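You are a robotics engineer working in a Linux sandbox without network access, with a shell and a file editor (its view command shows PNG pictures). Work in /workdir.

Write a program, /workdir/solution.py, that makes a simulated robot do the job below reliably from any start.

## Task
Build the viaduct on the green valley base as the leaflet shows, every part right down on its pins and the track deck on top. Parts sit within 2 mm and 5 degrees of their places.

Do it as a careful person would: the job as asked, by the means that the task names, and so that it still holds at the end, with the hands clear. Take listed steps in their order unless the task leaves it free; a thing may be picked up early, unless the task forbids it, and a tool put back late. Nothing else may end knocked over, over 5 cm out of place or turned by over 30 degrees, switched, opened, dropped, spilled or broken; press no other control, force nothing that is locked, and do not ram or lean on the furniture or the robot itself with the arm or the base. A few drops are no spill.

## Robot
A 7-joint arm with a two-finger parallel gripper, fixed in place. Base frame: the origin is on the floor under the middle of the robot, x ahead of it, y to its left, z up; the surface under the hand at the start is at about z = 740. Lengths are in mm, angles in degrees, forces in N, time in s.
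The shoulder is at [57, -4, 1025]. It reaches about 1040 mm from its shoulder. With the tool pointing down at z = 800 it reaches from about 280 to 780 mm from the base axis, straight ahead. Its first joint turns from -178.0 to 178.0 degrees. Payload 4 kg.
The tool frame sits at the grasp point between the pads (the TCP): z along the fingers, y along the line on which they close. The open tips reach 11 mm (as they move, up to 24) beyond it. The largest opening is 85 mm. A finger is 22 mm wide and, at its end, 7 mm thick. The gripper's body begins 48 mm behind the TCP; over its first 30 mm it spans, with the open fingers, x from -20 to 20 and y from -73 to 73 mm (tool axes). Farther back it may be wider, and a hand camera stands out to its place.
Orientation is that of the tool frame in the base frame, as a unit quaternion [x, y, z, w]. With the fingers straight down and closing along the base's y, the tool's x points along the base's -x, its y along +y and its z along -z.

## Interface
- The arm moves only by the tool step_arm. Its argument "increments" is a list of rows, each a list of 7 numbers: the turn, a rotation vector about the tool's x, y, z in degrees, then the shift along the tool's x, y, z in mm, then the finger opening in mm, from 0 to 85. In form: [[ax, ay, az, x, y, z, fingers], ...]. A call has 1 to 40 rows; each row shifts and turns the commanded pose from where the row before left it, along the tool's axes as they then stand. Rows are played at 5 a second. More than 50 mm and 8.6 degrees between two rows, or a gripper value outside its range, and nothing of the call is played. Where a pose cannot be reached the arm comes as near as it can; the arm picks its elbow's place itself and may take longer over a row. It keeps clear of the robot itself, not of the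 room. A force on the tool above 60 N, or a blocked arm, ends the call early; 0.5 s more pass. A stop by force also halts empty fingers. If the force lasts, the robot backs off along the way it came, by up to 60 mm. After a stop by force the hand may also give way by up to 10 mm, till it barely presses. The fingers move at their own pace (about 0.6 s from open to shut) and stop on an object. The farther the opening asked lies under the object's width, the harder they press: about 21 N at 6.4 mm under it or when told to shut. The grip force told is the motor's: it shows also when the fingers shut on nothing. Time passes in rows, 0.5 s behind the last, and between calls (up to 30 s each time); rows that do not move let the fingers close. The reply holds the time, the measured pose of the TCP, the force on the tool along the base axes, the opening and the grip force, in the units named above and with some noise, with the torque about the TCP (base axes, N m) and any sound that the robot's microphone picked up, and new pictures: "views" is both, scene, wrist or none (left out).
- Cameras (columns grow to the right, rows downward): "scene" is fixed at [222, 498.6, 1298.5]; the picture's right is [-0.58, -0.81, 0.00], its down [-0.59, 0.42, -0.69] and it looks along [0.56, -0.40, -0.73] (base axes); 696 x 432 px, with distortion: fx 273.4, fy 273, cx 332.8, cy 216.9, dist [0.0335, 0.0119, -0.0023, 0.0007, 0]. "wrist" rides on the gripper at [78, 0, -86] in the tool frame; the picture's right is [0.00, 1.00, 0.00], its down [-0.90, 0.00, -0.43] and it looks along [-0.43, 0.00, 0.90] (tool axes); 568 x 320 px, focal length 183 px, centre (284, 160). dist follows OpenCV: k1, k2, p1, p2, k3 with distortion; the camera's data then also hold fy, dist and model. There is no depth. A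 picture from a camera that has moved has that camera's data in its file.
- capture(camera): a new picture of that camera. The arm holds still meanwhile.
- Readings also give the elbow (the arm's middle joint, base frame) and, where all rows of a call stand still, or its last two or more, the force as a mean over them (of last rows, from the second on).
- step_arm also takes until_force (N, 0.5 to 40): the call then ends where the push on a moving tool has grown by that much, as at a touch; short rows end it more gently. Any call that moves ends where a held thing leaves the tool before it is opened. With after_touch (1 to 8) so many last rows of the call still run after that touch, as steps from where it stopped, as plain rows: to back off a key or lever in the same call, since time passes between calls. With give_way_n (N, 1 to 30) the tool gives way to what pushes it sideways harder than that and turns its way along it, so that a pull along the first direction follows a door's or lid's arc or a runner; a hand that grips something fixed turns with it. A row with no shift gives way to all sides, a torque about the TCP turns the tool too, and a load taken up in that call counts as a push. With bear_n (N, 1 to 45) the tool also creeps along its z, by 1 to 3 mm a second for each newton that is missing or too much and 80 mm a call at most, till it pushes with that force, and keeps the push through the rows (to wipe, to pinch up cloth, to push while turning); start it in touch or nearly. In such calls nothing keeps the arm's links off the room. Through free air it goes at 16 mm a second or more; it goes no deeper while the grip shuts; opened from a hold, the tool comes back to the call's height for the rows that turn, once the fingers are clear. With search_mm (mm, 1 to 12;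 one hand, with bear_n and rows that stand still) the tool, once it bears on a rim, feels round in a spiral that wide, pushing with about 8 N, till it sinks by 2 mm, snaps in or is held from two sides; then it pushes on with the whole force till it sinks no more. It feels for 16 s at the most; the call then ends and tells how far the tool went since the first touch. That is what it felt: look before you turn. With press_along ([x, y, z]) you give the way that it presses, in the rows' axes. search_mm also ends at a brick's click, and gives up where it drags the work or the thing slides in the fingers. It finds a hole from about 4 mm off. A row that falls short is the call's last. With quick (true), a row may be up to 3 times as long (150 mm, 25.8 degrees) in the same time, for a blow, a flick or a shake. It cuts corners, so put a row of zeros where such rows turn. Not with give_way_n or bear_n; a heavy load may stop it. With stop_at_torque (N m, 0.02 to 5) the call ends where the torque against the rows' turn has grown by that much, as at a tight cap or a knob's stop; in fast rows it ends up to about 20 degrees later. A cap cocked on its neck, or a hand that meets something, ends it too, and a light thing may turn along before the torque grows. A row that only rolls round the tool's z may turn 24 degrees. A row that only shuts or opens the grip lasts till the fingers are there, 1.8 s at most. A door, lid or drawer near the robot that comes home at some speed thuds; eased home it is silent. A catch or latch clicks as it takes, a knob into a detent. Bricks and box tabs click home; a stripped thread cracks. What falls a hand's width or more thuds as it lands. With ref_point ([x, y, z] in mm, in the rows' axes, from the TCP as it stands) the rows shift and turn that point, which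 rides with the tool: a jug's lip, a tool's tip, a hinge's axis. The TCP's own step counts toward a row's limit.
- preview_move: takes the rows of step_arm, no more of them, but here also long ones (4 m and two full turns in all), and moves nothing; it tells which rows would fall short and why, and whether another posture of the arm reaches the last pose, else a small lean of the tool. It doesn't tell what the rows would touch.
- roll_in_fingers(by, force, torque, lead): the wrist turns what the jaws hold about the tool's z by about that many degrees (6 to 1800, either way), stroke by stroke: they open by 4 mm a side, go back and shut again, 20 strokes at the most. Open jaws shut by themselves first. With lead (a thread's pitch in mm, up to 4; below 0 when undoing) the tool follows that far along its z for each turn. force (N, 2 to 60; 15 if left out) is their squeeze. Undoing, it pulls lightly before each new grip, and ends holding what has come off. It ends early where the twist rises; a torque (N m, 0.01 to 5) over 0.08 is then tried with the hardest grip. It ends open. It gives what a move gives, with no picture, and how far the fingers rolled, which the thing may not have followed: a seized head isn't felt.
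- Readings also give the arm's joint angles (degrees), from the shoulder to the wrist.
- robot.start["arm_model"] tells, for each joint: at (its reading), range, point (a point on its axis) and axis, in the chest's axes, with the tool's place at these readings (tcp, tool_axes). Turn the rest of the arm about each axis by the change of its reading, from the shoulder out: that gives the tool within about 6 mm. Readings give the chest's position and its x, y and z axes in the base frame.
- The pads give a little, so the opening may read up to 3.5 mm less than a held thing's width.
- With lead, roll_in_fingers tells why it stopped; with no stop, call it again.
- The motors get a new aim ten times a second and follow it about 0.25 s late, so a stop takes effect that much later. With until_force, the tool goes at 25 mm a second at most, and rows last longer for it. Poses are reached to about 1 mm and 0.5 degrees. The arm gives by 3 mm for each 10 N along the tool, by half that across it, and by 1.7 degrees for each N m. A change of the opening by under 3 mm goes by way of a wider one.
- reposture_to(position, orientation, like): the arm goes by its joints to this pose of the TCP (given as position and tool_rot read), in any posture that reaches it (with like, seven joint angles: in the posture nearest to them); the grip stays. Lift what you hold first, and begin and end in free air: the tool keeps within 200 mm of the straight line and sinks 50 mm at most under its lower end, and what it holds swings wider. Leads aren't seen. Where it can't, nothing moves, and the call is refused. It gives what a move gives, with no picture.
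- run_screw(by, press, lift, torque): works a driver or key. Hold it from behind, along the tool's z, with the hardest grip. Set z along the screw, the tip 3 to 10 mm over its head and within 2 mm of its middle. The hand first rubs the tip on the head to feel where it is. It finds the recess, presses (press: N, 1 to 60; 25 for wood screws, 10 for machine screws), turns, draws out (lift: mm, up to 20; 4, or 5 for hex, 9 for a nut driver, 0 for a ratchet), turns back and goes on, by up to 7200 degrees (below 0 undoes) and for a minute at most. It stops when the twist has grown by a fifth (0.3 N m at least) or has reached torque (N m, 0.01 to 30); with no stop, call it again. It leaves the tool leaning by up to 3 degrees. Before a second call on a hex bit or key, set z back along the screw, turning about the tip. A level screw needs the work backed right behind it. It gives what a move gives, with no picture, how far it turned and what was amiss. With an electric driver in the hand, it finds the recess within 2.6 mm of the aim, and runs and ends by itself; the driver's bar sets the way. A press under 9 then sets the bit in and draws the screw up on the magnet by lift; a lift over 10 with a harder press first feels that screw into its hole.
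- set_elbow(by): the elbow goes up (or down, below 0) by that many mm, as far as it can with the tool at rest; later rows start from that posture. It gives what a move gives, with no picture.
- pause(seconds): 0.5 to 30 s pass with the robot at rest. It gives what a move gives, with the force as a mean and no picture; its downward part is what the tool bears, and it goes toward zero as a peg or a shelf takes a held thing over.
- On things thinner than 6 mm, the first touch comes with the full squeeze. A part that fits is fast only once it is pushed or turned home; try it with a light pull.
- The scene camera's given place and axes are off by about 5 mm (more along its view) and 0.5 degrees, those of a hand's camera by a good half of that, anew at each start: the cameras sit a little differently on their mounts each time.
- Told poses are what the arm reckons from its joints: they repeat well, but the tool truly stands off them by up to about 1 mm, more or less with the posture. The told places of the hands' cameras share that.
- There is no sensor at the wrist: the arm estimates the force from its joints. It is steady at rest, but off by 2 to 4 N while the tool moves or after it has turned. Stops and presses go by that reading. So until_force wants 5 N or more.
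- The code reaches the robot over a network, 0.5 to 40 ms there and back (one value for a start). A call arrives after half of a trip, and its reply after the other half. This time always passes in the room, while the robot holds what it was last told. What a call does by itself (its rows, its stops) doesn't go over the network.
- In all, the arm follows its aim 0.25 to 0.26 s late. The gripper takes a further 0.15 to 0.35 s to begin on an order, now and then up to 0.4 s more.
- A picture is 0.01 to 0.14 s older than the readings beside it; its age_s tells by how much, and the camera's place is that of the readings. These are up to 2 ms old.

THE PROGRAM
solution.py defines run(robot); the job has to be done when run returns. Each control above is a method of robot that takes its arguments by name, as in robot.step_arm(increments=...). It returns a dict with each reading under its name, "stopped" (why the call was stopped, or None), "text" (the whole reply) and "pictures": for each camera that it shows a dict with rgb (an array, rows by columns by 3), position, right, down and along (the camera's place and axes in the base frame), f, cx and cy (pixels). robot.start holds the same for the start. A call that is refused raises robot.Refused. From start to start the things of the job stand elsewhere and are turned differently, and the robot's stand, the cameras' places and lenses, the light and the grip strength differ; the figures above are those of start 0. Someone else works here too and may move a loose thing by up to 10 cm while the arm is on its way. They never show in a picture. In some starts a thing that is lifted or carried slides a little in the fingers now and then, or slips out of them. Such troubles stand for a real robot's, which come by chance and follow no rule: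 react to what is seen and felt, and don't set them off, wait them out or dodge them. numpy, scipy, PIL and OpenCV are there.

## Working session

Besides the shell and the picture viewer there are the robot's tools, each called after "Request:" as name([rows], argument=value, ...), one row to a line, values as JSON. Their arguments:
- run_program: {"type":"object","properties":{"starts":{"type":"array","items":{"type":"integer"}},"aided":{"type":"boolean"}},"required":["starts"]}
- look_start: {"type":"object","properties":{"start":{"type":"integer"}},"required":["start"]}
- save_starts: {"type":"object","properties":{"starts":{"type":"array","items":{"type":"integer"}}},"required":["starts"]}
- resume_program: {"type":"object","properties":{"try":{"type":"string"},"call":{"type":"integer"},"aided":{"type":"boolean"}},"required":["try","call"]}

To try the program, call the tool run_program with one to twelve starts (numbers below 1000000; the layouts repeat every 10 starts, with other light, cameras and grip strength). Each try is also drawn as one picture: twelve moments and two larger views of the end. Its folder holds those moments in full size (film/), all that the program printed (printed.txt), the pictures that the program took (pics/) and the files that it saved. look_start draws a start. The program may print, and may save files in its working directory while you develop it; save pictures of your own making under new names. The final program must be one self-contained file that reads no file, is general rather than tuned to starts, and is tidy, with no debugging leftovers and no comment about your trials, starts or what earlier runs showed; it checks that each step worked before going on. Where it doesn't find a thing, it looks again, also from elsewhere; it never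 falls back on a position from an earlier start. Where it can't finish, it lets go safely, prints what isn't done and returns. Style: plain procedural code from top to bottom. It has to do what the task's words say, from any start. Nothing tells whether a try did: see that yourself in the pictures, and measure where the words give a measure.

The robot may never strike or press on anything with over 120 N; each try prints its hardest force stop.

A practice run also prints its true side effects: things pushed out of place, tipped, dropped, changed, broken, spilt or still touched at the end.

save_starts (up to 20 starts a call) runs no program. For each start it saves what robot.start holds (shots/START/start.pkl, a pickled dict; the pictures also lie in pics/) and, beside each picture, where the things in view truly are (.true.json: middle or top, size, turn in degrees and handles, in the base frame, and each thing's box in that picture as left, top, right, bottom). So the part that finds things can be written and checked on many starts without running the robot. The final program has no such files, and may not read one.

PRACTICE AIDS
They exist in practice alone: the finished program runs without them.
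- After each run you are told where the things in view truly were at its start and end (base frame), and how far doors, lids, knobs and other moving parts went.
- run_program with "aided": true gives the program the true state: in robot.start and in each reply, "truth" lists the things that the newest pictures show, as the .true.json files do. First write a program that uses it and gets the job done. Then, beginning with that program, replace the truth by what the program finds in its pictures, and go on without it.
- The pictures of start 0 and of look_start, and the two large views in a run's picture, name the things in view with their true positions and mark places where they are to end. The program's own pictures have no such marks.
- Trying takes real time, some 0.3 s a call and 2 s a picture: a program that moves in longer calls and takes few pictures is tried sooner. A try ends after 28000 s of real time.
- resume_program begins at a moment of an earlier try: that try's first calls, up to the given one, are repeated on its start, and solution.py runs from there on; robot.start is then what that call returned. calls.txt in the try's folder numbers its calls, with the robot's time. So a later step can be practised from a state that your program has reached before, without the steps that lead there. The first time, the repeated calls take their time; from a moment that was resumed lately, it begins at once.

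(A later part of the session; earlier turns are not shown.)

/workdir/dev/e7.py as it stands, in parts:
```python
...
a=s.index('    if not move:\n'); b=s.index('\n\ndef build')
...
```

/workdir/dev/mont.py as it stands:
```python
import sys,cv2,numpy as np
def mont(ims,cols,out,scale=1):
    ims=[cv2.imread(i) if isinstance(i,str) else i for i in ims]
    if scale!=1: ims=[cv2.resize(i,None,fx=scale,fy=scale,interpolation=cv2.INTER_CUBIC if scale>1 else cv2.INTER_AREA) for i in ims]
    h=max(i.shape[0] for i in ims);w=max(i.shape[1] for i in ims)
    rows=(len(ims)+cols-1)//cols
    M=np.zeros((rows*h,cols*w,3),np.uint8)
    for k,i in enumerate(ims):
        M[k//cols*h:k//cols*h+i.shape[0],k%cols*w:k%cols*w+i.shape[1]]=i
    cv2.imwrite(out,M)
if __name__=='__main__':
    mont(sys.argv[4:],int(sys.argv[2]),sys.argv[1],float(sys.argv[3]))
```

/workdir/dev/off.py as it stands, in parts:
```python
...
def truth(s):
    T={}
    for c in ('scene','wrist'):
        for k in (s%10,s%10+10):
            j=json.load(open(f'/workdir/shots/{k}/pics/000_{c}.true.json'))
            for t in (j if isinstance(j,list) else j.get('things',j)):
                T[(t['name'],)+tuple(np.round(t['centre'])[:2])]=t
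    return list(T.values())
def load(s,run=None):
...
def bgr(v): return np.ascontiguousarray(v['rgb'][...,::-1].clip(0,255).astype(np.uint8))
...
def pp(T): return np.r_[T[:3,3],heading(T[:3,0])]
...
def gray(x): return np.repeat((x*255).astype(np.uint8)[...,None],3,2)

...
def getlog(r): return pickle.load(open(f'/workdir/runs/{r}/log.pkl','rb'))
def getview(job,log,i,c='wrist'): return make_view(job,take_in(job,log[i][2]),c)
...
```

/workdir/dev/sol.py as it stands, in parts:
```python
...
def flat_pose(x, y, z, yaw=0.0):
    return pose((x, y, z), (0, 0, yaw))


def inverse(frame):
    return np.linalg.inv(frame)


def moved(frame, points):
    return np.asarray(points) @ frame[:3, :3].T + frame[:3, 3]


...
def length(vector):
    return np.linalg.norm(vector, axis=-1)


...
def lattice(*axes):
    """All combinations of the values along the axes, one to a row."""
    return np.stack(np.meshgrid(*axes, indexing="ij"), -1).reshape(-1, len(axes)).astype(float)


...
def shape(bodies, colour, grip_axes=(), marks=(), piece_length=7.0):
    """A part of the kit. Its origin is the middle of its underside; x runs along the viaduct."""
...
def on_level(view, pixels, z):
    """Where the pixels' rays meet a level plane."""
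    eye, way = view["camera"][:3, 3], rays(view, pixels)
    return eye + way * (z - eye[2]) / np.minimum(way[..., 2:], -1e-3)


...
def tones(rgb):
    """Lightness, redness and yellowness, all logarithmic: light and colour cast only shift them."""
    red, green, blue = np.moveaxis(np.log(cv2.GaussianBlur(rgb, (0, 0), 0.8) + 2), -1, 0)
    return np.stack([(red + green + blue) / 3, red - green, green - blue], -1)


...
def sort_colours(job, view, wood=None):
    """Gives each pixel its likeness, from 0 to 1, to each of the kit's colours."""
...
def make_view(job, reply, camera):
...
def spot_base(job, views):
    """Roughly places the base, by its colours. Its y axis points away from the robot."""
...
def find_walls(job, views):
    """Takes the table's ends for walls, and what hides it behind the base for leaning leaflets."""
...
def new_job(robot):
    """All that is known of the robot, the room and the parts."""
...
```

```bash
cd /workdir/dev; export OMP_NUM_THREADS=1; cat sol.py; cat > t40.py <<'E'
from off import *
r=sys.argv[1]
log=getlog(r)
job=new_job(types.SimpleNamespace(start=log[0][2]))
v0=[make_view(job,job['reply'],c) for c in job['reply']['pictures']]
print([v['wood'] for v in v0])
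print(spot_base(job,v0))
vs=[]
for i,(n,k,rr) in enumerate(log[1:],1):
    for c in (rr.get('pictures') or {}) if isinstance(rr,dict) else ():
        vs.append(getview(job,log,i,c)); print(i,c,vs[-1]['wood'])
print(spot_base(job,v0+vs[:2]),pp(job['front'])); find_walls(job,v0+vs[:2])
for w in job['walls']: print(w['planes']@job['front'])
views=vs[2:6]
job["wood"] = np.median([view["wood"] for view in views], axis=0)
for view in views: sort_colours(job, view, job["wood"])
print(spot_base(job,views),pp(job['front']));find_walls(job,views)
for w in job['walls']: print(w['planes']@job['front'])
ims=[]
for v in v0+vs:
    ims+=[cv2.resize(x,(568,320)) for x in (bgr(v),gray(v['colours']['thing']),gray(v['colours']['green']))]
mont(ims,3,'../tmp/a.png',.6)
cv2.imwrite('../tmp/b.png',gray(job['dbg2'].T[::-1]))
E
python3 t40.py 027_start92
```

```text
"""Builds the viaduct on the valley base, in the order of the leaflet.

The hand camera is calibrated on the grain of the table. The base and the parts are found by
fitting their known shapes to pictures. Each part is looked at closely, picked up, measured in the
fingers, lowered on its pins by feel and checked. Lengths are in mm and angles in degrees; a pose is
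a 4 x 4 matrix in the robot's base frame.
"""
import heapq
import itertools

import cv2
import numpy as np
from scipy import ndimage
from scipy.optimize import differential_evolution, least_squares
from scipy.spatial import ConvexHull
from scipy.spatial.transform import Rotation


# ---------------------------------------------------------------- poses

UP = np.array([0.0, 0.0, 1.0])


def pose(position=(0, 0, 0), turn=(0, 0, 0)):
    """The pose with that position and rotation vector."""
    result = np.eye(4)
    result[:3, :3] = cv2.Rodrigues(np.radians(np.array(turn, float)))[0]
    result[:3, 3] = position
    return result


def flat_pose(x, y, z, yaw=0.0):
    return pose((x, y, z), (0, 0, yaw))


def inverse(frame):
    return np.linalg.inv(frame)


def moved(frame, points):
    return np.asarray(points) @ frame[:3, :3].T + frame[:3, 3]


def raised(frame, height):
    return pose((0, 0, height)) @ frame


def turned_about(frame, point, turn):
    return pose(point, turn) @ pose(-np.asarray(point)) @ frame


def turn_of(frame):
    return Rotation.from_matrix(frame[:3, :3]).as_rotvec(degrees=True)


def heading(vector):
    return np.degrees(np.arctan2(vector[1], vector[0]))


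def length(vector):
    return np.linalg.norm(vector, axis=-1)


def unit(vector):
    return vector / np.maximum(length(vector), 1e-9)[..., None]


def angle_between(a, b):
    return np.degrees(np.arccos(np.clip(unit(a) @ unit(b), -1, 1)))


def lattice(*axes):
    """All combinations of the values along the axes, one to a row."""
    return np.stack(np.meshgrid(*axes, indexing="ij"), -1).reshape(-1, len(axes)).astype(float)


def around(span, step):
    """Values from -span to span, with zero among them, at most a step apart."""
    return np.linspace(-span, span, 2 * int(np.ceil(span / step)) + 1)


# ---------------------------------------------------------------- shapes

def solid(corners, is_pin=False):
    """A convex body: its corners and its outward face planes."""
    corners = np.array(corners, float)
    planes = ConvexHull(corners).equations
    first = np.unique(planes.round(4) + 0.0, axis=0, return_index=True)[1]
    return {"corners": corners, "planes": planes[first], "is_pin": is_pin}


def block(xs, ys, zs):
    return solid(list(itertools.product(xs, ys, zs)))


def pin(x, y, z, radius, height):
    rings = ((radius, 0), (radius, height - radius * 0.9), (1.0, height))
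    angles = np.arange(8) * np.pi / 4
    return solid([(x + r * np.cos(a), y + r * np.sin(a), z + h) for r, h in rings for a in angles],
                 is_pin=True)


def depth_outside(body, points):
    """For each point, how far it lies outside the body's planes (below 0: inside)."""
    return (points @ body["planes"][:, :3].T + body["planes"][:, 3]).max(-1)


def inside_any(bodies, points):
    result = np.zeros(len(points), bool)
    for body in bodies:
        result |= depth_outside(body, points) < 0
    return result


def edge_pieces(bodies, piece_length):
    """The edges in short pieces: rows of middle, half vector, both face normals and a pin flag."""
    pieces = []
    for body in bodies:
        corners, planes = body["corners"], body["planes"]
        others = [other for other in bodies if other is not body]
        on_face = np.abs(corners @ planes[:, :3].T + planes[:, 3]) < 1e-3
        for i, j in itertools.combinations(range(len(planes)), 2):
            ends = corners[on_face[:, i] & on_face[:, j]]
            if len(ends) < 2:
                continue
            count = int(np.ceil(length(ends[1] - ends[0]) / piece_length))
            half = (ends[1] - ends[0]) / count / 2
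            a, b = planes[i, :3], planes[j, :3]
            beside = 0.1 * unit(np.array([b - 2 * a, a - 2 * b, a + b]))
            for k in range(count):
                middle = ends[0] + half * (2 * k + 1)
                filled = inside_any(others, middle + beside)
                is_seam = (filled[0] or filled[1]) and not filled[2]
                if not is_seam:
                    pieces.append([*middle, *half, *a, *b, body["is_pin"]])
    return np.array(pieces)


def skin_points(bodies, spacing):
    """Points that cover the faces of the bodies, corners and edges included."""
    points = []
    for body in bodies:
        for a, b, c in body["corners"][ConvexHull(body["corners"]).simplices]:
            count = int(np.ceil(max(length(a - b), length(b - c), length(c - a)) / spacing))
            steps = lattice(range(count + 1), range(count + 1))
            steps = steps[steps.sum(1) <= count] / count
            points.append(a + steps @ [b - a, c - a])
    points = np.concatenate(points)
    first = np.unique(np.round(points / (0.7 * spacing)), axis=0, return_index=True)[1]
    return np.concatenate([points[first]] + [body["corners"] for body in bodies])


def resting_poses(corners, middle):
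    """The ways in which a body can lie on the plane z = 0, the upright one first."""
    planes = solid(corners)["planes"]
    rests = []
    for plane in planes[np.argsort(planes[:, 2])]:
        height = -plane[:3] @ middle - plane[3]
        slants = length(np.cross(planes[:, :3], plane[:3]))
        depths = -planes @ [*middle + height * plane[:3], 1]
        if (depths[slants > 1e-3] / slants[slants > 1e-3]).min() > 0.1 * height:
            axis = unit(np.cross(UP, plane[:3]) + (1e-6, 0, 0))
            rests.append(pose((0, 0, height), axis * angle_between(plane[:3], -UP)) @ pose(-middle))
    return rests


def hole_rims(places):
    """The edge pieces round the holes in a part's underside."""
    return [[x + 2.9 * np.cos(a), y + 2.9 * np.sin(a), 0, -1.2 * np.sin(a), 1.2 * np.cos(a), 0,
             *-UP, *-UP, 0] for x, y in places for a in np.arange(8) * np.pi / 4]


def shape(bodies, colour, grip_axes=(), marks=(), piece_length=7.0):
    """A part of the kit. Its origin is the middle of its underside; x runs along the viaduct."""
    bulk = np.concatenate([body["corners"] for body in bodies if not body["is_pin"]])
    corners = np.concatenate([body["corners"] for body in bodies])
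    corners = corners[ConvexHull(corners).vertices]
    middle, edges = (bulk.min(0) + bulk.max(0)) / 2, edge_pieces(bodies, piece_length)
    return {"bodies": bodies, "colour": colour, "grip_axes": grip_axes, "corners": corners,
            "size": np.ptp(bulk, axis=0), "middle": middle, "rests": resting_poses(corners, middle),
            "edges": np.array([*edges, *marks]), "main edges": edges[edges[:, 12] == 0],
            "skin": skin_points(bodies, piece_length)}


def pin_pair(x, z):
    return [pin(x, y, z, 2.5, 8.2) for y in (-9, 9)]


def pier_shape(height):
    return shape([block((-9, 9), (-16, 16), (0, height))] + pin_pair(0, height), "stone", (0, 1),
                 HOLE_PAIR)


def channel(half_length, outer, inner, bottom, floor, top):
    xs = (-half_length, half_length)
    return [block(xs, (-outer, outer), (bottom, floor)),
            block(xs, (inner, outer), (floor, top)), block(xs, (-outer, -inner), (floor, top))]


HOLE_PAIR = hole_rims(((0, -9), (0, 9)))
FOOTING_OUTLINE = ((-13, -19), (0, -28), (13, -19), (13, 19), (0, 28), (-13, 19))
VALLEY_X = (-216, -167, -110, -70, -42, 42, 70, 110, 167, 216)
VALLEY_Z = (60, 60, 36, 36, 12, 12, 24, 24, 60, 60)
VALLEY_HALF_WIDTH = 48
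RIVER_HALF_WIDTH = 42


def valley_shape():
    slices = [solid([(VALLEY_X[k], y, z) for k in (i, i + 1) for z in (0, VALLEY_Z[k])
                     for y in (-VALLEY_HALF_WIDTH, VALLEY_HALF_WIDTH)])
              for i in range(len(VALLEY_X) - 1)]
    pins = [body for x in (-192, -90, 0, 90, 192)
            for body in pin_pair(x, np.interp(x, VALLEY_X, VALLEY_Z))]
    banks = [[x, y, min(VALLEY_Z), 0, 4, 0, *UP, *UP, 0]
             for x in (-RIVER_HALF_WIDTH, RIVER_HALF_WIDTH) for y in range(-44, 45, 8)]
    return shape(slices + pins, "green", marks=banks, piece_length=10.0)


SHAPES = {
    "base": valley_shape(),
    "abutment": shape([block((-20, 20), (-19, 19), (0, 40)), block((-9.4, 20), (-19, 19), (40, 59)),
                       pin(-16, 0, 40, 2, 5)], "stone", (0, 1)),
    "footing": shape([solid([(x, y, z) for x, y in FOOTING_OUTLINE for z in (0, 14)])]
                     + pin_pair(0, 14), "grey", (0,), HOLE_PAIR),
    "short pier": pier_shape(38),
    "medium pier": pier_shape(50),
    "tall pier": pier_shape(62),
    "cap": shape([block((-12, 12), (-19, 19), (0, 12)), pin(-6, 0, 12, 2, 5), pin(6, 0, 12, 2, 5)],
                 "grey", (0, 1), HOLE_PAIR),
    "girder": shape(channel(44.4, 11.6, 8.55, 0, 6, 16), "red", (1,)),
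    "deck": shape(channel(179.8, 14.6, 12.6, 7, 10, 17) + [block((-179.8, 179.8), (-8, 8), (0, 7))],
                  "part", (1,), piece_length=12.0),
}

# The leaflet: each part with its place on the base (x, z, yaw), in building order.
LEAFLET = [
    ("abutment", -190, 60, 180), ("abutment", 190, 60, 0),
    ("footing", -90, 36, 0), ("footing", 0, 12, 0), ("footing", 90, 24, 0),
    ("short pier", -90, 50, 0), ("tall pier", 0, 26, 0), ("medium pier", 90, 38, 0),
    ("cap", -90, 88, 0), ("cap", 0, 88, 0), ("cap", 90, 88, 0),
    ("girder", -135, 100, 0), ("girder", -45, 100, 0), ("girder", 45, 100, 0),
    ("girder", 135, 100, 0),
    ("deck", 0, 109, 0),
]


def tip_reach(opening):
    """How far the finger tips stand beyond the TCP; the fingers swing on links."""
    return np.sqrt(57.15 ** 2 - (opening / 2 - 4.9) ** 2) - 32.0


def hand_bodies(opening):
    """The two fingers and the rest of the hand, as convex bodies in the tool frame."""
    tip, y = tip_reach(opening), opening / 2

    def pair(half_width, *outline):
        return [solid([(x, side * b, z) for x in (-half_width, half_width) for b, z in outline])
                for side in (-1, 1)]

    fingers = pair(11, (y, tip), (y + 7.5, tip), (y + 12.5, tip - 8), (y + 14, tip - 38),
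                   (y, tip - 38))
    rest = pair(19.5, (y, tip - 45), (y + 14, tip - 45), (22, -92), (5, -92), (5, -82))
    rest += pair(14, (y, tip - 37), (y + 30, tip - 38), (69 + y / 9, -48 - y / 1.5), (60, -96),
                 (25, -100))
    angles = np.arange(12) * np.pi / 6
    rest += [block((-18, 18), (-30, 30), (-100, -53)),
             solid([(r * np.cos(a), r * np.sin(a), z) for a in angles
                    for r, z in ((39, -95), (42, -330))]),
             block((-56, -28), (-20, 20), (-132, -85)),
             solid([(x, b, z) for x, z in ((92, -82), (103, -108), (64, -95), (38, -135))
                    for b in (-22, 22)]),
             block((30, 80), (-47, 47), (-170, -138))]
    return fingers, rest


# ---------------------------------------------------------------- the arm's joints

SHOULDER = np.array([60.0, 0.0, 1025.0])
UPPER_ARM, FOREARM, HAND_LENGTH = 420.8, 314.4, 309.5
JOINT_LIMITS = np.array([175, 126, 175, 145, 175, 117, 175])
FULL_REACH = 728.0
ELBOW_ROOM = 90.0
SWIVELS = np.radians(np.arange(-60, 61, 10))


def tool_pose(position, camera_side, tilt):
    """The hand with its camera toward a heading; a tilt above 0 swings the fingers that way too."""
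    return pose(position, (0, 0, camera_side)) @ pose(turn=(0, -tilt, 0)) @ pose(turn=(180, 0, 0))


def wrist_of(tool):
    return tool[:3, 3] - HAND_LENGTH * tool[:3, 2]


def arm_at(joints):
    """The tool's pose and the elbow's place at these joint angles."""
    q = joints
    elbow = (pose(SHOULDER, (0, 0, q[0])) @ pose(turn=(0, q[1], 0))
             @ pose((0, 0, UPPER_ARM), (0, 0, -q[2])))
    tool = (elbow @ pose(turn=(0, q[3], 0)) @ pose((0, 0, FOREARM), (0, 0, -q[4]))
            @ pose(turn=(0, q[5], 0)) @ pose((0, 0, HAND_LENGTH), (0, 0, 180 - q[6])))
    return tool, elbow[:3, 3]


def postures(tool):
    """Joint angles and elbow places that give this pose, one for each swivel of the elbow."""
    line = wrist_of(tool) - SHOULDER
    span = length(line)
    if not 200 < span < UPPER_ARM + FOREARM:
        return np.zeros((0, 7)), np.zeros((0, 3))
    ahead = line / span
    side = unit(np.cross(UP, ahead))
    along = (span ** 2 + UPPER_ARM ** 2 - FOREARM ** 2) / (2 * span)
    out = np.outer(np.cos(SWIVELS), np.cross(ahead, side)) + np.outer(np.sin(SWIVELS), side)
    upper = (along * ahead + np.sqrt(UPPER_ARM ** 2 - along ** 2) * out) / UPPER_ARM
    fore = (line - UPPER_ARM * upper) / FOREARM
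    hand = np.broadcast_to(tool[:3, 2], fore.shape)
    shoulder_axis, elbow_axis = unit(np.cross(UP, upper)), unit(np.cross(upper, fore))
    wrist_axis = unit(np.cross(fore, hand))

    def roll(a, b, axis):
        return np.arctan2((np.cross(a, b) * axis).sum(-1), (a * b).sum(-1))

    joints = [np.stack([np.arctan2(upper[:, 1], upper[:, 0]), np.arccos(upper[:, 2]),
                        -roll(shoulder_axis, elbow_axis, upper), roll(upper, fore, elbow_axis),
                        -roll(elbow_axis, flip * wrist_axis, fore),
                        roll(fore, hand, flip * wrist_axis),
                        -roll(flip * wrist_axis, -tool[:3, 1], hand)], 1) for flip in (1, -1)]
    return np.degrees(np.concatenate(joints)), np.tile(SHOULDER + UPPER_ARM * upper, (2, 1))


def best_posture(job, tool):
    """The easiest joint angles for a pose and their strain, or None where there are none."""
    joints, elbows = postures(tool)
    if length(wrist_of(tool) - SHOULDER) > FULL_REACH + 1 or not len(joints):
        return None
    room = (JOINT_LIMITS - np.abs(joints)).min(1)
    from_wall = wall_distance(job, elbows)
    strain = (np.tile(SWIVELS, 2) ** 2 + (np.maximum(30 - room, 0) / 25) ** 2
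              + 2 * (np.maximum(22 - np.abs(joints[:, 5]), 0) / 15) ** 2
              + (joints[:, 4] / 140) ** 2 + 0.3 * (joints[:, 5] < 0)
              + (np.maximum(12 - joints[:, 1], 0) / 12) ** 2
              + (np.maximum(190 - from_wall, 0) / 60) ** 2)
    strain[(room < 7) | (from_wall < ELBOW_ROOM + 25) | (np.abs(joints[:, 0]) > 120)] = np.inf
    best = strain.argmin()
    return (joints[best], strain[best]) if np.isfinite(strain[best]) else None


def leaned_into_reach(tool, pivot):
    """The pose, leaned about a point as little as brings it into reach, and that lean."""
    axis = unit(np.cross(wrist_of(tool) - pivot, SHOULDER - pivot))
    far, arm = length(SHOULDER - pivot), length(wrist_of(tool) - pivot)
    widest = np.arccos(np.clip((far ** 2 + arm ** 2 - FULL_REACH ** 2) / (2 * far * arm), -1, 1))
    lean = max(angle_between(wrist_of(tool) - pivot, SHOULDER - pivot) - np.degrees(widest), 0.0)
    return turned_about(tool, pivot, lean * axis), lean


def wall_distance(job, points):
    """How far each point is from the nearest wall or leaflet."""
    distance = np.full(len(points), 1000.0)
    for wall in job["walls"]:
< truncated lines 362-1956 >
...ck_seat(job, thing, near)


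# ---------------------------------------------------------------- handling

TOUCH, PUSH = 8.0, 15.0
LONG_PARTS = ("girder", "deck")


def feel_to(job, goal, force=TOUCH):
    """Moves the tool slowly till it is there or touches something, and gives the height left."""
    step = 3 if length(goal[:3, 3] - job["tool"][:3, 3]) < 40 else 5
    slide(job, goal, step=step, until_force=force)
    return job["tool"][2, 3] - goal[2, 3]


def rise(job):
    """Lifts the hand, gently at first, over the loose parts."""
    slide(job, hover(job["tool"], 12), step=6)
    height = moved(job["tool"], hand_points(job, 0)[0])[:, 2].min() - job["table"]
    slide(job, hover(job["tool"], max((88 if job["held"] else 102) - height, 40)), step=20)


def let_go(job, opening):
    set_grip(job, opening)
    job["held"] = None
    rise(job)


def holds(job):
    """Whether the part is still in the fingers; one that has slipped out is noted as lost."""
    if job["held"] and job["reply"]["stopped"]:
        set_grip(job, 0)
    if job["held"] and job["opening"] < 0.5 * job["gripped"]["width"]:
        note(job, "SLIPPED", job["tool"][:3, 3])  # DBG
        lose(job, job["held"], tip_of(job["tool"]))
        job["held"] = None
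    return bool(job["held"])


def backed_off(job, tool):
    """A pose over the loose parts from which the camera sees what is to be gripped."""
    things = obstacles(job)
    height = max(job["table"] + 95 - tip_of(tool)[2], 50)
    for share in (1, 0.5, 0):
        shift = tool[:3, 2] * (1, 1, 0) * share * height / tool[2, 2]
        above = hover(pose(shift) @ tool, height)
        if best_posture(job, above) and room_at(job, things, above) > 10:
            break
    return above


def sight_part(job, thing):
    """Looks closely at a loose part. Gives the change of its pose, or None if things have moved."""
    view = snap(job)
    if forget_gone(job, [view]):
        return None
    change, share, amount = fit_edges([thing], all_but(known_things(job), thing), [view],
                                      level_moves(4, turn_for(thing, 5)))
    note(job, "  look", dd(thing["pose"], change @ thing["pose"])[[0, 1, 5]], share)  # DBG
    if amount and share < least_trust(job):
        lose(job, thing, middle_of(thing))
        return None
    thing["pose"] = change @ thing["pose"]
    return change


def squared(in_hand, planned):
    """A part's pose in the hand once the pads have centred it and turned it flat against them."""
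    error = in_hand @ inverse(planned)
    x, _, z = moved(error, (0, 0, 15)) - (0, 0, 15)
    return pose((x, 0, z)) @ turned_about(planned, (0, 0, 15), (0, turn_of(error)[1], 0))


def edge_patterns(view, clouds):
    """For each cloud of points, the strength and direction of the picture's edges at them."""
    edges = edge_field(view)
    patterns = np.array([ndimage.map_coordinates(edges, project(view, points).T[::-1], order=1)
                         for points in clouds])
    return unit(patterns - patterns.sum(1, keepdims=True) / max(patterns.shape[1], 1))


def grip_record(job, view):
    """How the part sits and looks between the fingers before it is lifted."""
    part = dict(job["held"], pose=view["tool"] @ job["in hand"])
    planes = blockers(all_but(known_things(job), job["held"]) + [part])
    points = moved(part["pose"], skin_points(SHAPES[part["kind"]]["bodies"], 1.2))
    points = points[length(points - view["camera"][:3, 3]) < 200]
    points = points[in_sight(view, planes, points)]
    return {"in hand": job["in hand"], "width": job["opening"],
            "points": moved(inverse(view["tool"]), points),
            "edges": edge_patterns(view, [points])[0]}


def slid_by(job, view):
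    """How far the part has slid down since it was gripped, or None if it has moved otherwise."""
    def likeness(tools):
        clouds = [moved(tool, job["gripped"]["points"]) for tool in tools]
        return (edge_patterns(view, clouds) @ job["gripped"]["edges"].conj()).real

    drops = np.arange(-8, 10, 0.25)
    straight = likeness([raised(view["tool"], -drop) for drop in drops])
    askew = likeness([raised(view["tool"], -drop)
                      @ turned_about(pose((x, 0, 0)), (x, 0, 15), (0, tilt, 0))
                      for drop, x, tilt in lattice(range(-3, 9), around(3, 1.5), (-10, -5, 5, 10))])
    note(job, "  slide", drops[straight.argmax()], straight.max(), askew.max())  # DBG
    return drops[straight.argmax()] if straight.max() > max(0.42, askew.max() - 0.05) else None


def measure_in_hand(job, view):
    """Finds how the part sits in the fingers now, and tells whether it can be fitted so."""
    drop = slid_by(job, view)
    if drop is None or (abs(drop) > 1 and job["held"]["kind"] in LONG_PARTS):
        return False
    part = dict(job["held"], pose=raised(view["tool"], -drop) @ job["gripped"]["in hand"])
    change, share, _ = fit_edges([part], [], [view], level_moves(1.5, turn_for(part, 1)))
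    error = inverse(part["pose"]) @ change @ part["pose"]
    note(job, "  hand", dd(np.eye(4), error)[[0, 1, 5]], share)  # DBG
    half_error = pose(error[:3, 3] / 2, turn_of(error) / 2)
    job["in hand"] = inverse(view["tool"]) @ part["pose"] @ half_error
    return share > least_trust(job)


def reach_for(job, plan):
    """Looks closely at the part and lowers the fingers to it. Tells whether they are there."""
    thing = plan["thing"]
    set_grip(job, plan["opening"])
    change = sight_part(job, thing) if travel(job, backed_off(job, plan["pick"])) else None
    if change is None:
        note(job, "NO PICK")  # DBG
        return False
    goal = change @ plan["pick"]
    if feel_to(job, raised(goal, 30)) < 3 and feel_to(job, goal) < 3:
        return True
    note(job, "BAD REACH", dd(goal, job["tool"]), job["reply"]["contact_force"])  # DBG
    back_away(job, plan)
    return False


def back_away(job, plan):
    """Leaves a part that was not where, or not as, it was expected."""
    let_go(job, plan["opening"])
    lose(job, plan["thing"], middle_of(plan["thing"]))
    job["misses"] += 1


def shove(job, plan):
    feel_to(job, pose(plan["shove"]) @ job["tool"])
    rise(job)
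    lose(job, plan["thing"], middle_of(plan["thing"]) + plan["shove"])


def draw_out(job):
    """Draws the held part out toward the robot if it lies under the girders."""
    corners = SHAPES[job["held"]["kind"]]["corners"]
    x, y, z = moved(inverse(job["front"]) @ job["held"]["pose"], corners).T
    spanned = any(thing["kind"] == "girder" for thing in job["built"])
    if spanned and y.min() < 20 and y.max() > -20 and z.mean() < 80 and abs(x.mean()) < 170:
        feel_to(job, raised(job["tool"], 8))
        feel_to(job, pose(-(y.max() + 22) * job["front"][:3, 1]) @ job["tool"])


def pick(job, plan, squarely):
    """Grips the part that is between the fingers, lifts it and tells whether it is held."""
    set_grip(job, 0)
    view = snap(job)
    note(job, "  grip", job["opening"], plan["width"])  # DBG
    if not (0.8 if squarely else 0.6) * plan["width"] < job["opening"] < plan["width"] + 4:
        note(job, "BAD GRIP")  # DBG
        back_away(job, plan)
        return False
    in_hand = inverse(job["tool"]) @ plan["thing"]["pose"]
    job["held"] = plan["thing"]
    job["in hand"] = squared(in_hand, plan["in hand"]) if squarely else in_hand
    job["gripped"] = grip_record(job, view)
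    draw_out(job)
    rise(job)
    return holds(job)


def carry(job, goal):
    """Takes the held part to a pose and tells whether it has arrived there."""
    for _ in range(2):
        arrived = travel(job, goal)
        if not holds(job):
            return False
        if arrived:
            return True
        note(job, "NO WAY")  # DBG
    return False


def park(job, plan):
    """Sets the held part down at a free spot and looks how it has come to lie."""
    thing = job["held"]
    if carry(job, hover(plan["place"], 85)):
        slide(job, raised(plan["place"], 40), step=15)
        feel_to(job, raised(plan["place"], -1.5))
        note(job, "parked", (job["tool"] - plan["place"])[2, 3])  # DBG
        thing["pose"] = job["tool"] @ job["in hand"]
        let_go(job, plan["release"])
        shut_empty(job)
        look_closer(job, thing)


def lower_on(job, seat):
    """Lowers the held part on a seat by feel and gives how far above the seat it comes to rest.

    Girders and the deck go down a little aside, clear of what stands at one of their ends. A part
    that sticks on the tapers of its pins is pushed on.
    """
    def tool_at(aside, height):
        shifted = pose(aside * job["base"]["pose"][:3, 0] + 6 * UP) @ seat
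        leaned = leaned_into_reach(shifted @ inverse(job["in hand"]), shifted[:3, 3])[0]
        return raised(leaned, height - 6)

    def height():
        return (job["tool"] @ job["in hand"] - seat)[2, 3]

    kind, aside = job["held"]["kind"], 0.0
    if kind == "deck":
        feel_to(job, tool_at(2, -4))
        if height() > 4.3:
            return height()
        aside = -0.5
        feel_to(job, tool_at(aside, height()))
    elif kind == "girder" and sum(step[0] == kind for step in steps_left(job)) > 1:
        feel_to(job, tool_at(2.5, 10))
        feel_to(job, tool_at(0, 7))
    feel_to(job, tool_at(aside, -5))
    if kind not in LONG_PARTS and 2 < height() < 7.3:
        note(job, "  PUSH", height())  # DBG
        feel_to(job, raised(job["tool"], -height() - 3), PUSH)
        if not measure_in_hand(job, snap(job)):
            return np.inf
    return height()


def fit_on(job, plan, step):
    """Lowers the held part on its pins, trying a little to the sides if it doesn't go down."""
    thing = job["held"]
    thing.update(seat=plan["goal"], step=step)
    job["begun"].add(step)
    for attempt in range(4) if carry(job, hover(plan["place"], 30)) else ():
        view = snap(job)
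        if not (holds(job) and measure_in_hand(job, view)):
            break
        in_fingers = dict(thing, pose=view["tool"] @ job["in hand"])
        seat = sight_work(job, view, [in_fingers]) @ plan["goal"]
        seat[2, 3] = plan["goal"][2, 3]
        spread = min(0.8 + 0.15 * job["misses"], 2.4) if attempt else 0.0
        nudge = moved(flat_pose(0, 0, 0, 137.5 * job["misses"]), (spread, 0, 0))
        height = lower_on(job, pose(nudge) @ seat)
        note(job, "  lowered", nudge[:2], height, dd(plan["goal"], job["tool"] @ job["in hand"]), job["reply"]["contact_force"])  # DBG
        if not holds(job):
            break
        if -3.5 < height < 2:
            set_grip(job, plan["release"])
            job["held"] = None
            break
        job["misses"] += 1
        slide(job, hover(job["tool"], 30 + (plan["place"] - job["tool"])[2, 3]), step=8)
    if not job["held"] and length((job["tool"] - plan["place"])[:2, 3]) < 40:
        rise(job)
        check_seat(job, thing, [snap(job)])


def put_aside(job):
    """Gets rid of a part that could not be fitted: at a free spot, or else on what is under it."""
    for plan in plans_to_put_down(job) if holds(job) else ():
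        if job["held"]:
            park(job, plan)
    if job["held"]:
        feel_to(job, raised(job["tool"], job["table"] - tip_of(job["tool"])[2]))
        lose(job, job["held"], tip_of(job["tool"]))
        let_go(job, min(job["opening"] + 8, 85))


# ---------------------------------------------------------------- the job

MOST_MOVES_FOR_A_STEP = 18


def new_job(robot):
    """All that is known of the robot, the room and the parts."""
    job = {"robot": robot, "grip": 85.0, "hand points": {}, "random": np.random.default_rng(0),
           "table": 740.0, "middle": np.array([470.0, 0.0]), "calibrated": False, "wood": None,
           "walls": [], "foreign": [], "base": None, "built": [], "loose": [], "held": None,
           "lost at": [], "surveys": 0, "begun": set(), "tried": [], "misses": 0}
    job["clutter"] = [block((-1500, 1500), (-1500, 1500), (0, job["table"] + 100))]
    take_in(job, robot.start)
    job["mount"] = inverse(job["tool"]) @ told_pose(robot.start["pictures"]["wrist"])
    return job


def take_stock(job):
    """Finds the base, the walls and the parts, and tells whether building can begin."""
    set_grip(job, 0)
    for _ in range(3) if seek_base(job) else ():
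        views = survey(job)
        if calibrate(job, views) and place_base(job, views):
            find_parts(job, views, False)
            map_clutter(job, views)
            note(job, "stock", missing_kinds(job), job["table"], job["mount"][:3, 3], dd(np.eye(4), job["base"]["pose"]), min(t["trust"] for t in job["loose"]))  # DBG
            return True
    return False


def make_move(job, step):
    """Does one thing toward a step. Parts that can't be got at are looked for anew."""
    search(job, step[0])
    move, plan = plan_step(job, step)
    note(job, "STEP", step[:2], move, plan and (plan["thing"]["kind"], middle_of(plan["thing"])[:2].round(), plan["thing"]["pose"][2, :3].round(1), round(plan["cost"], 1)))  # DBG
    if not move:
        job["loose"] = [thing for thing in job["loose"] if thing["kind"] != step[0]]
        job["misses"] += 1
        return
    job["tried"].append(plan["pick"])
    if not reach_for(job, plan):
        return
    if move == "shove":
        shove(job, plan)
    elif move == "park" and pick(job, plan, False):
        park(job, plan)
    elif move == "fit" and pick(job, plan, True):
        fit_on(job, plan, step)
    put_aside(job)
    if job["built"] and (step in steps_left(job) or not steps_left(job)):
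        check_work(job)


def build(job):
    """Works through the leaflet until it is done or one step has had all its tries."""
    moves = {step: 0 for step in LEAFLET}
    while steps_left(job):
        step = steps_left(job)[0]
        if moves[step] == MOST_MOVES_FOR_A_STEP:
            break
        if moves[step] == 0:
            job.update(misses=0, tried=[])
        moves[step] += 1
        make_move(job, step)


def run(robot):
    job = new_job(robot)
    if take_stock(job):
        build(job)
        travel(job, tool_pose([*job["middle"], job["table"] + 220], heading(job["middle"]), 0))
    else:
        print("The valley base was not found.")
    for kind, x, *_ in steps_left(job):
        print(f"Not done: the {kind} at {x} mm from the middle of the base.")
    if not steps_left(job):
        print("The viaduct is built.")
[array([5.  , 0.07, 0.25], dtype=float32), array([5.02, 0.2 , 0.32], dtype=float32)]
True
3 wrist [5.02 0.22 0.35]
4 scene [5.01 0.07 0.26]
6 wrist [5.1  0.2  0.32]
8 wrist [ 4.13 -0.04  0.69]
10 wrist [4.54 0.04 0.59]
12 wrist [5.13 0.2  0.32]
True [715.6 -13.2 740.  -90. ]
[[    0.      -0.93     0.37    44.5 ]
 [   -1.       0.       0.   -2000.  ]
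 [    1.       0.       0.   -2000.  ]]
[[ -1.   0.   0. 329.]]
True [707.6  -12.   740.   -89.28]
[[   -0.      -0.93     0.37    44.5 ]
 [   -1.      -0.       0.   -2000.  ]
 [    1.       0.       0.   -2000.  ]]
[[1. 0. 0. 1.]]
[[-1. -0.  0.  1.]]
```

View /workdir/tmp/a.png

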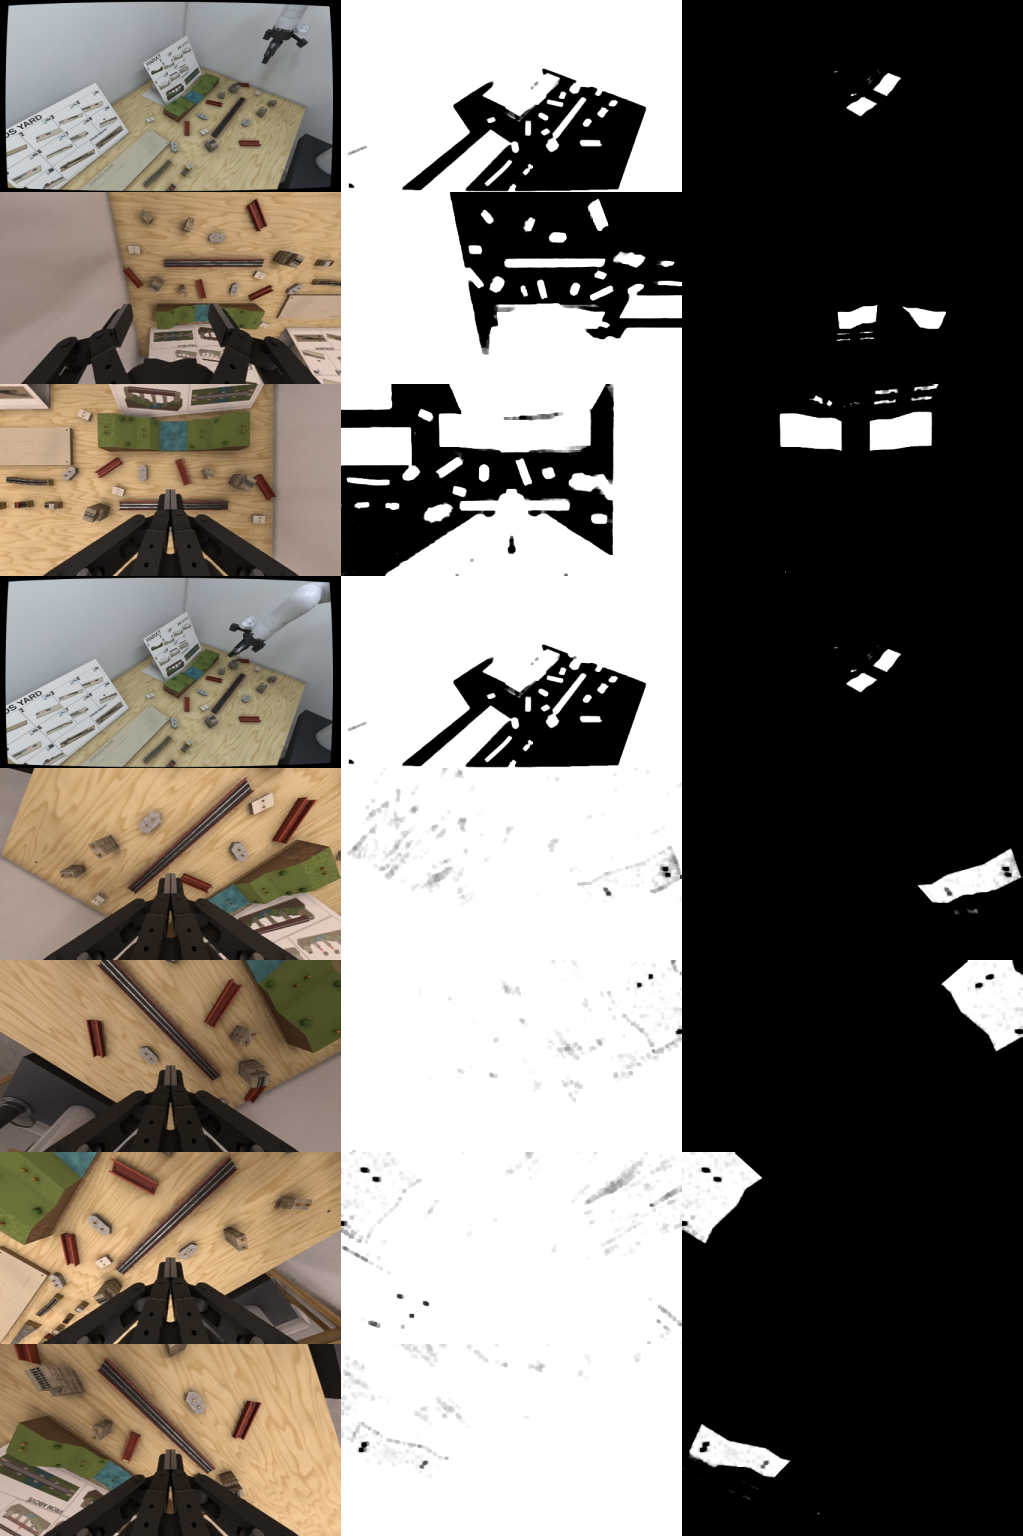

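```bash
cd /workdir/dev; export OMP_NUM_THREADS=1; du -sh ../runs; ls ../runs | sed 's/_start.*//' | sort | uniq -c | tr '\n' ' '; ls ../runs/027_start91/pics | head -12; cat ../runs/027_start91/pics/000_wrist.json | head -c 700; echo; ls ../runs/*/log.pkl | wc -l; df -h /workdir | tail -1
```

```text
11G	../runs
      1 002       1 003       1 004       1 005       1 006      10 007       4 008       3 009       1 010       1 011      10 012      10 013       1 014       1 015       1 016       8 017      10 018       1 019       1 020       1 021       1 022      10 023       8 024       8 025       1 026      10 027 000_scene.json
000_scene.png
000_wrist.json
000_wrist.png
004_wrist.json
004_wrist.png
005_scene.json
005_scene.png
008_wrist.json
008_wrist.png
011_wrist.json
011_wrist.png
{"position": [335.6, 204.1, 1188.1], "right": [-0.0027, 1.0, 0.0008], "down": [0.9034, 0.0021, 0.4286], "along": [0.4286, 0.0019, -0.9034], "f": 182.9, "cx": 284.0, "cy": 160.0, "age_s": 0.031}
105
/dev/vda        252G   13G   69G  16% /
```

Request:
save_starts(starts=[1000,1001,1002,1003,1004,1005,1006,1007,1008,1009,1010,1011,1012,1013,1014,1015,1016,1017,1018,1019])

```text
shots/1000: start.pkl, pics/000_scene.true.json, pics/000_wrist.true.json
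shots/1001: start.pkl, pics/000_scene.true.json, pics/000_wrist.true.json
shots/1002: start.pkl, pics/000_scene.true.json, pics/000_wrist.true.json
shots/1003: start.pkl, pics/000_scene.true.json, pics/000_wrist.true.json
shots/1004: start.pkl, pics/000_scene.true.json, pics/000_wrist.true.json
shots/1005: start.pkl, pics/000_scene.true.json, pics/000_wrist.true.json
shots/1006: start.pkl, pics/000_scene.true.json, pics/000_wrist.true.json
shots/1007: start.pkl, pics/000_scene.true.json, pics/000_wrist.true.json
shots/1008: start.pkl, pics/000_scene.true.json, pics/000_wrist.true.json
shots/1009: start.pkl, pics/000_scene.true.json, pics/000_wrist.true.json
shots/1010: start.pkl, pics/000_scene.true.json, pics/000_wrist.true.json
shots/1011: start.pkl, pics/000_scene.true.json, pics/000_wrist.true.json
shots/1012: start.pkl, pics/000_scene.true.json, pics/000_wrist.true.json
shots/1013: start.pkl, pics/000_scene.true.json, pics/000_wrist.true.json
shots/1014: start.pkl, pics/000_scene.true.json, pics/000_wrist.true.json
shots/1015: start.pkl, pics/000_scene.true.json, pics/000_wrist.true.json
shots/1016: start.pkl, pics/000_scene.true.json, pics/000_wrist.true.json
shots/1017: start.pkl, pics/000_scene.true.json, pics/000_wrist.true.json
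shots/1018: start.pkl, pics/000_scene.true.json, pics/000_wrist.true.json
shots/1019: start.pkl, pics/000_scene.true.json, pics/000_wrist.true.json
```

```bash
cd /workdir/dev; export OMP_NUM_THREADS=1; mkdir -p ../tmp/first; cat > t41.py <<'E'
from off import *
seen=set()
for d in sorted(glob.glob('../runs/0*_start*/log.pkl'),reverse=True):
    r=d.split('/')[-2]; s=int(r.split('start')[1].split('_')[0])
    if s in seen or r[:3] not in ('012','013','017','018','023','024','025','027'): continue
    seen.add(s)
    log=getlog(r); out=[log[0]]; n=0
    for e in log[1:]:
        if isinstance(e[2],dict) and e[2].get('pictures'):
            out.append(e); n+=1
            if n>=17: break
    pickle.dump(out,open(f'../tmp/first/{s}.pkl','wb'))
print(sorted(seen))
E
time python3 t41.py
```

```text
[20, 21, 22, 23, 24, 25, 26, 27, 28, 29, 30, 31, 32, 33, 34, 35, 36, 37, 38, 39, 40, 41, 42, 43, 44, 45, 46, 47, 50, 51, 52, 53, 54, 55, 56, 57, 58, 59, 60, 61, 62, 63, 64, 65, 66, 67, 68, 69, 70, 71, 72, 73, 74, 75, 76, 77, 78, 79, 80, 81, 82, 83, 85, 87, 90, 91, 92, 93, 94, 95, 96, 97, 98, 99]
real	0m10.308s
user	0m2.823s
sys	0m5.231s
```

Request:
save_starts(starts=[1020,1021,1022,1023,1024,1025,1026,1027,1028,1029,1030,1031,1032,1033,1034,1035,1036,1037,1038,1039])

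```text
shots/1020: start.pkl, pics/000_scene.true.json, pics/000_wrist.true.json
shots/1021: start.pkl, pics/000_scene.true.json, pics/000_wrist.true.json
shots/1022: start.pkl, pics/000_scene.true.json, pics/000_wrist.true.json
shots/1023: start.pkl, pics/000_scene.true.json, pics/000_wrist.true.json
shots/1024: start.pkl, pics/000_scene.true.json, pics/000_wrist.true.json
shots/1025: start.pkl, pics/000_scene.true.json, pics/000_wrist.true.json
shots/1026: start.pkl, pics/000_scene.true.json, pics/000_wrist.true.json
shots/1027: start.pkl, pics/000_scene.true.json, pics/000_wrist.true.json
shots/1028: start.pkl, pics/000_scene.true.json, pics/000_wrist.true.json
shots/1029: start.pkl, pics/000_scene.true.json, pics/000_wrist.true.json
shots/1030: start.pkl, pics/000_scene.true.json, pics/000_wrist.true.json
shots/1031: start.pkl, pics/000_scene.true.json, pics/000_wrist.true.json
shots/1032: start.pkl, pics/000_scene.true.json, pics/000_wrist.true.json
shots/1033: start.pkl, pics/000_scene.true.json, pics/000_wrist.true.json
shots/1034: start.pkl, pics/000_scene.true.json, pics/000_wrist.true.json
shots/1035: start.pkl, pics/000_scene.true.json, pics/000_wrist.true.json
shots/1036: start.pkl, pics/000_scene.true.json, pics/000_wrist.true.json
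shots/1037: start.pkl, pics/000_scene.true.json, pics/000_wrist.true.json
shots/1038: start.pkl, pics/000_scene.true.json, pics/000_wrist.true.json
shots/1039: start.pkl, pics/000_scene.true.json, pics/000_wrist.true.json
```

Request:
save_starts(starts=[1040,1041,1042,1043,1044,1045,1046,1047,1048,1049,1050,1051,1052,1053,1054,1055,1056,1057,1058,1059])

```text
shots/1040: start.pkl, pics/000_scene.true.json, pics/000_wrist.true.json
shots/1041: start.pkl, pics/000_scene.true.json, pics/000_wrist.true.json
shots/1042: start.pkl, pics/000_scene.true.json, pics/000_wrist.true.json
shots/1043: start.pkl, pics/000_scene.true.json, pics/000_wrist.true.json
shots/1044: start.pkl, pics/000_scene.true.json, pics/000_wrist.true.json
shots/1045: start.pkl, pics/000_scene.true.json, pics/000_wrist.true.json
shots/1046: start.pkl, pics/000_scene.true.json, pics/000_wrist.true.json
shots/1047: start.pkl, pics/000_scene.true.json, pics/000_wrist.true.json
shots/1048: start.pkl, pics/000_scene.true.json, pics/000_wrist.true.json
shots/1049: start.pkl, pics/000_scene.true.json, pics/000_wrist.true.json
shots/1050: start.pkl, pics/000_scene.true.json, pics/000_wrist.true.json
shots/1051: start.pkl, pics/000_scene.true.json, pics/000_wrist.true.json
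shots/1052: start.pkl, pics/000_scene.true.json, pics/000_wrist.true.json
shots/1053: start.pkl, pics/000_scene.true.json, pics/000_wrist.true.json
shots/1054: start.pkl, pics/000_scene.true.json, pics/000_wrist.true.json
shots/1055: start.pkl, pics/000_scene.true.json, pics/000_wrist.true.json
shots/1056: start.pkl, pics/000_scene.true.json, pics/000_wrist.true.json
shots/1057: start.pkl, pics/000_scene.true.json, pics/000_wrist.true.json
shots/1058: start.pkl, pics/000_scene.true.json, pics/000_wrist.true.json
shots/1059: start.pkl, pics/000_scene.true.json, pics/000_wrist.true.json
```

Request:
save_starts(starts=[1060,1061,1062,1063,1064,1065,1066,1067,1068,1069,1070,1071,1072,1073,1074,1075,1076,1077,1078,1079])

```text
shots/1060: start.pkl, pics/000_scene.true.json, pics/000_wrist.true.json
shots/1061: start.pkl, pics/000_scene.true.json, pics/000_wrist.true.json
shots/1062: start.pkl, pics/000_scene.true.json, pics/000_wrist.true.json
shots/1063: start.pkl, pics/000_scene.true.json, pics/000_wrist.true.json
shots/1064: start.pkl, pics/000_scene.true.json, pics/000_wrist.true.json
shots/1065: start.pkl, pics/000_scene.true.json, pics/000_wrist.true.json
shots/1066: start.pkl, pics/000_scene.true.json, pics/000_wrist.true.json
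shots/1067: start.pkl, pics/000_scene.true.json, pics/000_wrist.true.json
shots/1068: start.pkl, pics/000_scene.true.json, pics/000_wrist.true.json
shots/1069: start.pkl, pics/000_scene.true.json, pics/000_wrist.true.json
shots/1070: start.pkl, pics/000_scene.true.json, pics/000_wrist.true.json
shots/1071: start.pkl, pics/000_scene.true.json, pics/000_wrist.true.json
shots/1072: start.pkl, pics/000_scene.true.json, pics/000_wrist.true.json
shots/1073: start.pkl, pics/000_scene.true.json, pics/000_wrist.true.json
shots/1074: start.pkl, pics/000_scene.true.json, pics/000_wrist.true.json
shots/1075: start.pkl, pics/000_scene.true.json, pics/000_wrist.true.json
shots/1076: start.pkl, pics/000_scene.true.json, pics/000_wrist.true.json
shots/1077: start.pkl, pics/000_scene.true.json, pics/000_wrist.true.json
shots/1078: start.pkl, pics/000_scene.true.json, pics/000_wrist.true.json
shots/1079: start.pkl, pics/000_scene.true.json, pics/000_wrist.true.json
```

Request:
save_starts(starts=[1080,1081,1082,1083,1084,1085,1086,1087,1088,1089,1090,1091,1092,1093,1094,1095,1096,1097,1098,1099])

```text
shots/1080: start.pkl, pics/000_scene.true.json, pics/000_wrist.true.json
shots/1081: start.pkl, pics/000_scene.true.json, pics/000_wrist.true.json
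shots/1082: start.pkl, pics/000_scene.true.json, pics/000_wrist.true.json
shots/1083: start.pkl, pics/000_scene.true.json, pics/000_wrist.true.json
shots/1084: start.pkl, pics/000_scene.true.json, pics/000_wrist.true.json
shots/1085: start.pkl, pics/000_scene.true.json, pics/000_wrist.true.json
shots/1086: start.pkl, pics/000_scene.true.json, pics/000_wrist.true.json
shots/1087: start.pkl, pics/000_scene.true.json, pics/000_wrist.true.json
shots/1088: start.pkl, pics/000_scene.true.json, pics/000_wrist.true.json
shots/1089: start.pkl, pics/000_scene.true.json, pics/000_wrist.true.json
shots/1090: start.pkl, pics/000_scene.true.json, pics/000_wrist.true.json
shots/1091: start.pkl, pics/000_scene.true.json, pics/000_wrist.true.json
shots/1092: start.pkl, pics/000_scene.true.json, pics/000_wrist.true.json
shots/1093: start.pkl, pics/000_scene.true.json, pics/000_wrist.true.json
shots/1094: start.pkl, pics/000_scene.true.json, pics/000_wrist.true.json
shots/1095: start.pkl, pics/000_scene.true.json, pics/000_wrist.true.json
shots/1096: start.pkl, pics/000_scene.true.json, pics/000_wrist.true.json
shots/1097: start.pkl, pics/000_scene.true.json, pics/000_wrist.true.json
shots/1098: start.pkl, pics/000_scene.true.json, pics/000_wrist.true.json
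shots/1099: start.pkl, pics/000_scene.true.json, pics/000_wrist.true.json
```

```bash
cd /workdir/dev; export OMP_NUM_THREADS=1; cat > t42.py <<'E'
from off import *
def true_front(s):
    b=[t for t in truth(s) if 'valley' in t['name']][0]
    yaw=b['yaw']
    F=flat_pose(*b['centre'][:2],740,yaw)
    if F[:2,1]@F[:2,3]<0: F=F@flat_pose(0,0,0,180)
    return F
def logs():
    for f in sorted(glob.glob('../tmp/first/*.pkl')):
        yield int(f.split('/')[-1][:-4]),pickle.load(open(f,'rb'))
    for f in sorted(glob.glob('../shots/*/start.pkl')):
        yield int(f.split('/')[-2]),[(0,0,pickle.load(open(f,'rb')))]
if __name__=='__main__':
    D=[]
    sol.sort_colours=lambda *a:None
    FR={k:true_front(k) for k in range(10)}
    print({k:pp(F) for k,F in FR.items()})
    for s,log in logs():
        job=new_job(types.SimpleNamespace(start=log[0][2]))
        for i,e in enumerate(log[:9]):
            for c in e[2]['pictures']:
                v=getview(job,log,i,c); tone=tones(v['rgb'])
                px=lattice(range(0,tone.shape[1],4),range(0,tone.shape[0],4)); P=on_level(v,px,740); u,w=px.astype(int).T
                q=moved(inverse(FR[s%10]),P)
                ref=v['clear'][w,u]&(abs(q[:,0])<280)&(q[:,1]<-90)&(q[:,1]>-400)
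                D.append(dict(s=s,i=i,c=c,t=tone[w,u],clear=v['clear'][w,u],P=np.float32(P),ref=ref))
    pickle.dump(D,open('../tmp/tones.pkl','wb'));print(len(D))
E
time python3 t42.py; cat > t43.py <<'E'
from off import *
D=pickle.load(open('../tmp/tones.pkl','rb'))
def old(d):
    s=d['t']; l=d['clear']&(length(d['P'][:,:2])<900)&(s[:,0]>3.9)&(s[:,1]>-.06)&(s[:,1]<.3)
    s=s[l] if l.sum()>50 else s
    y=np.percentile(s[:,2],88); return np.median(s[abs(s[:,2]-y+.03)<.08],0)
R={}
for d in D: R.setdefault((d['s'],d['c']),[]).append(d['t'][d['ref']])
R={k:np.median(np.concatenate(v),0) for k,v in R.items() if len(np.concatenate(v))>30}
if __name__=='__main__':
  for c in ('wrist','scene'):
    a=np.array([v for k,v in R.items() if k[1]==c]); print(c,len(a),np.percentile(a,[0,5,50,95,100],axis=0).T)
  for d in D:
    k=(d['s'],d['c'])
    if k in R:
        e=old(d)-R[k]
        if length(e[1:])>.05: print(d['s'],d['i'],d['c'],R[k],e)
E
python3 t43.py
```

```text
Traceback (most recent call last):
  File "/workdir/dev/t42.py", line 16, in <module>
    FR={k:true_front(k) for k in range(10)}
          ~~~~~~~~~~^^^
  File "/workdir/dev/t42.py", line 3, in true_front
    b=[t for t in truth(s) if 'valley' in t['name']][0]
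      ~~~~~~~~~~~~~~~~~~~~~~~~~~~~~~~~~~~~~~~~~~~~~~^^^
IndexError: list index out of range

real	0m1.455s
user	0m1.178s
sys	0m0.114s
Traceback (most recent call last):
  File "/workdir/dev/t43.py", line 2, in <module>
    D=pickle.load(open('../tmp/tones.pkl','rb'))
                  ~~~~^^^^^^^^^^^^^^^^^^^^^^^^^
FileNotFoundError: [Errno 2] No such file or directory: '../tmp/tones.pkl'
```

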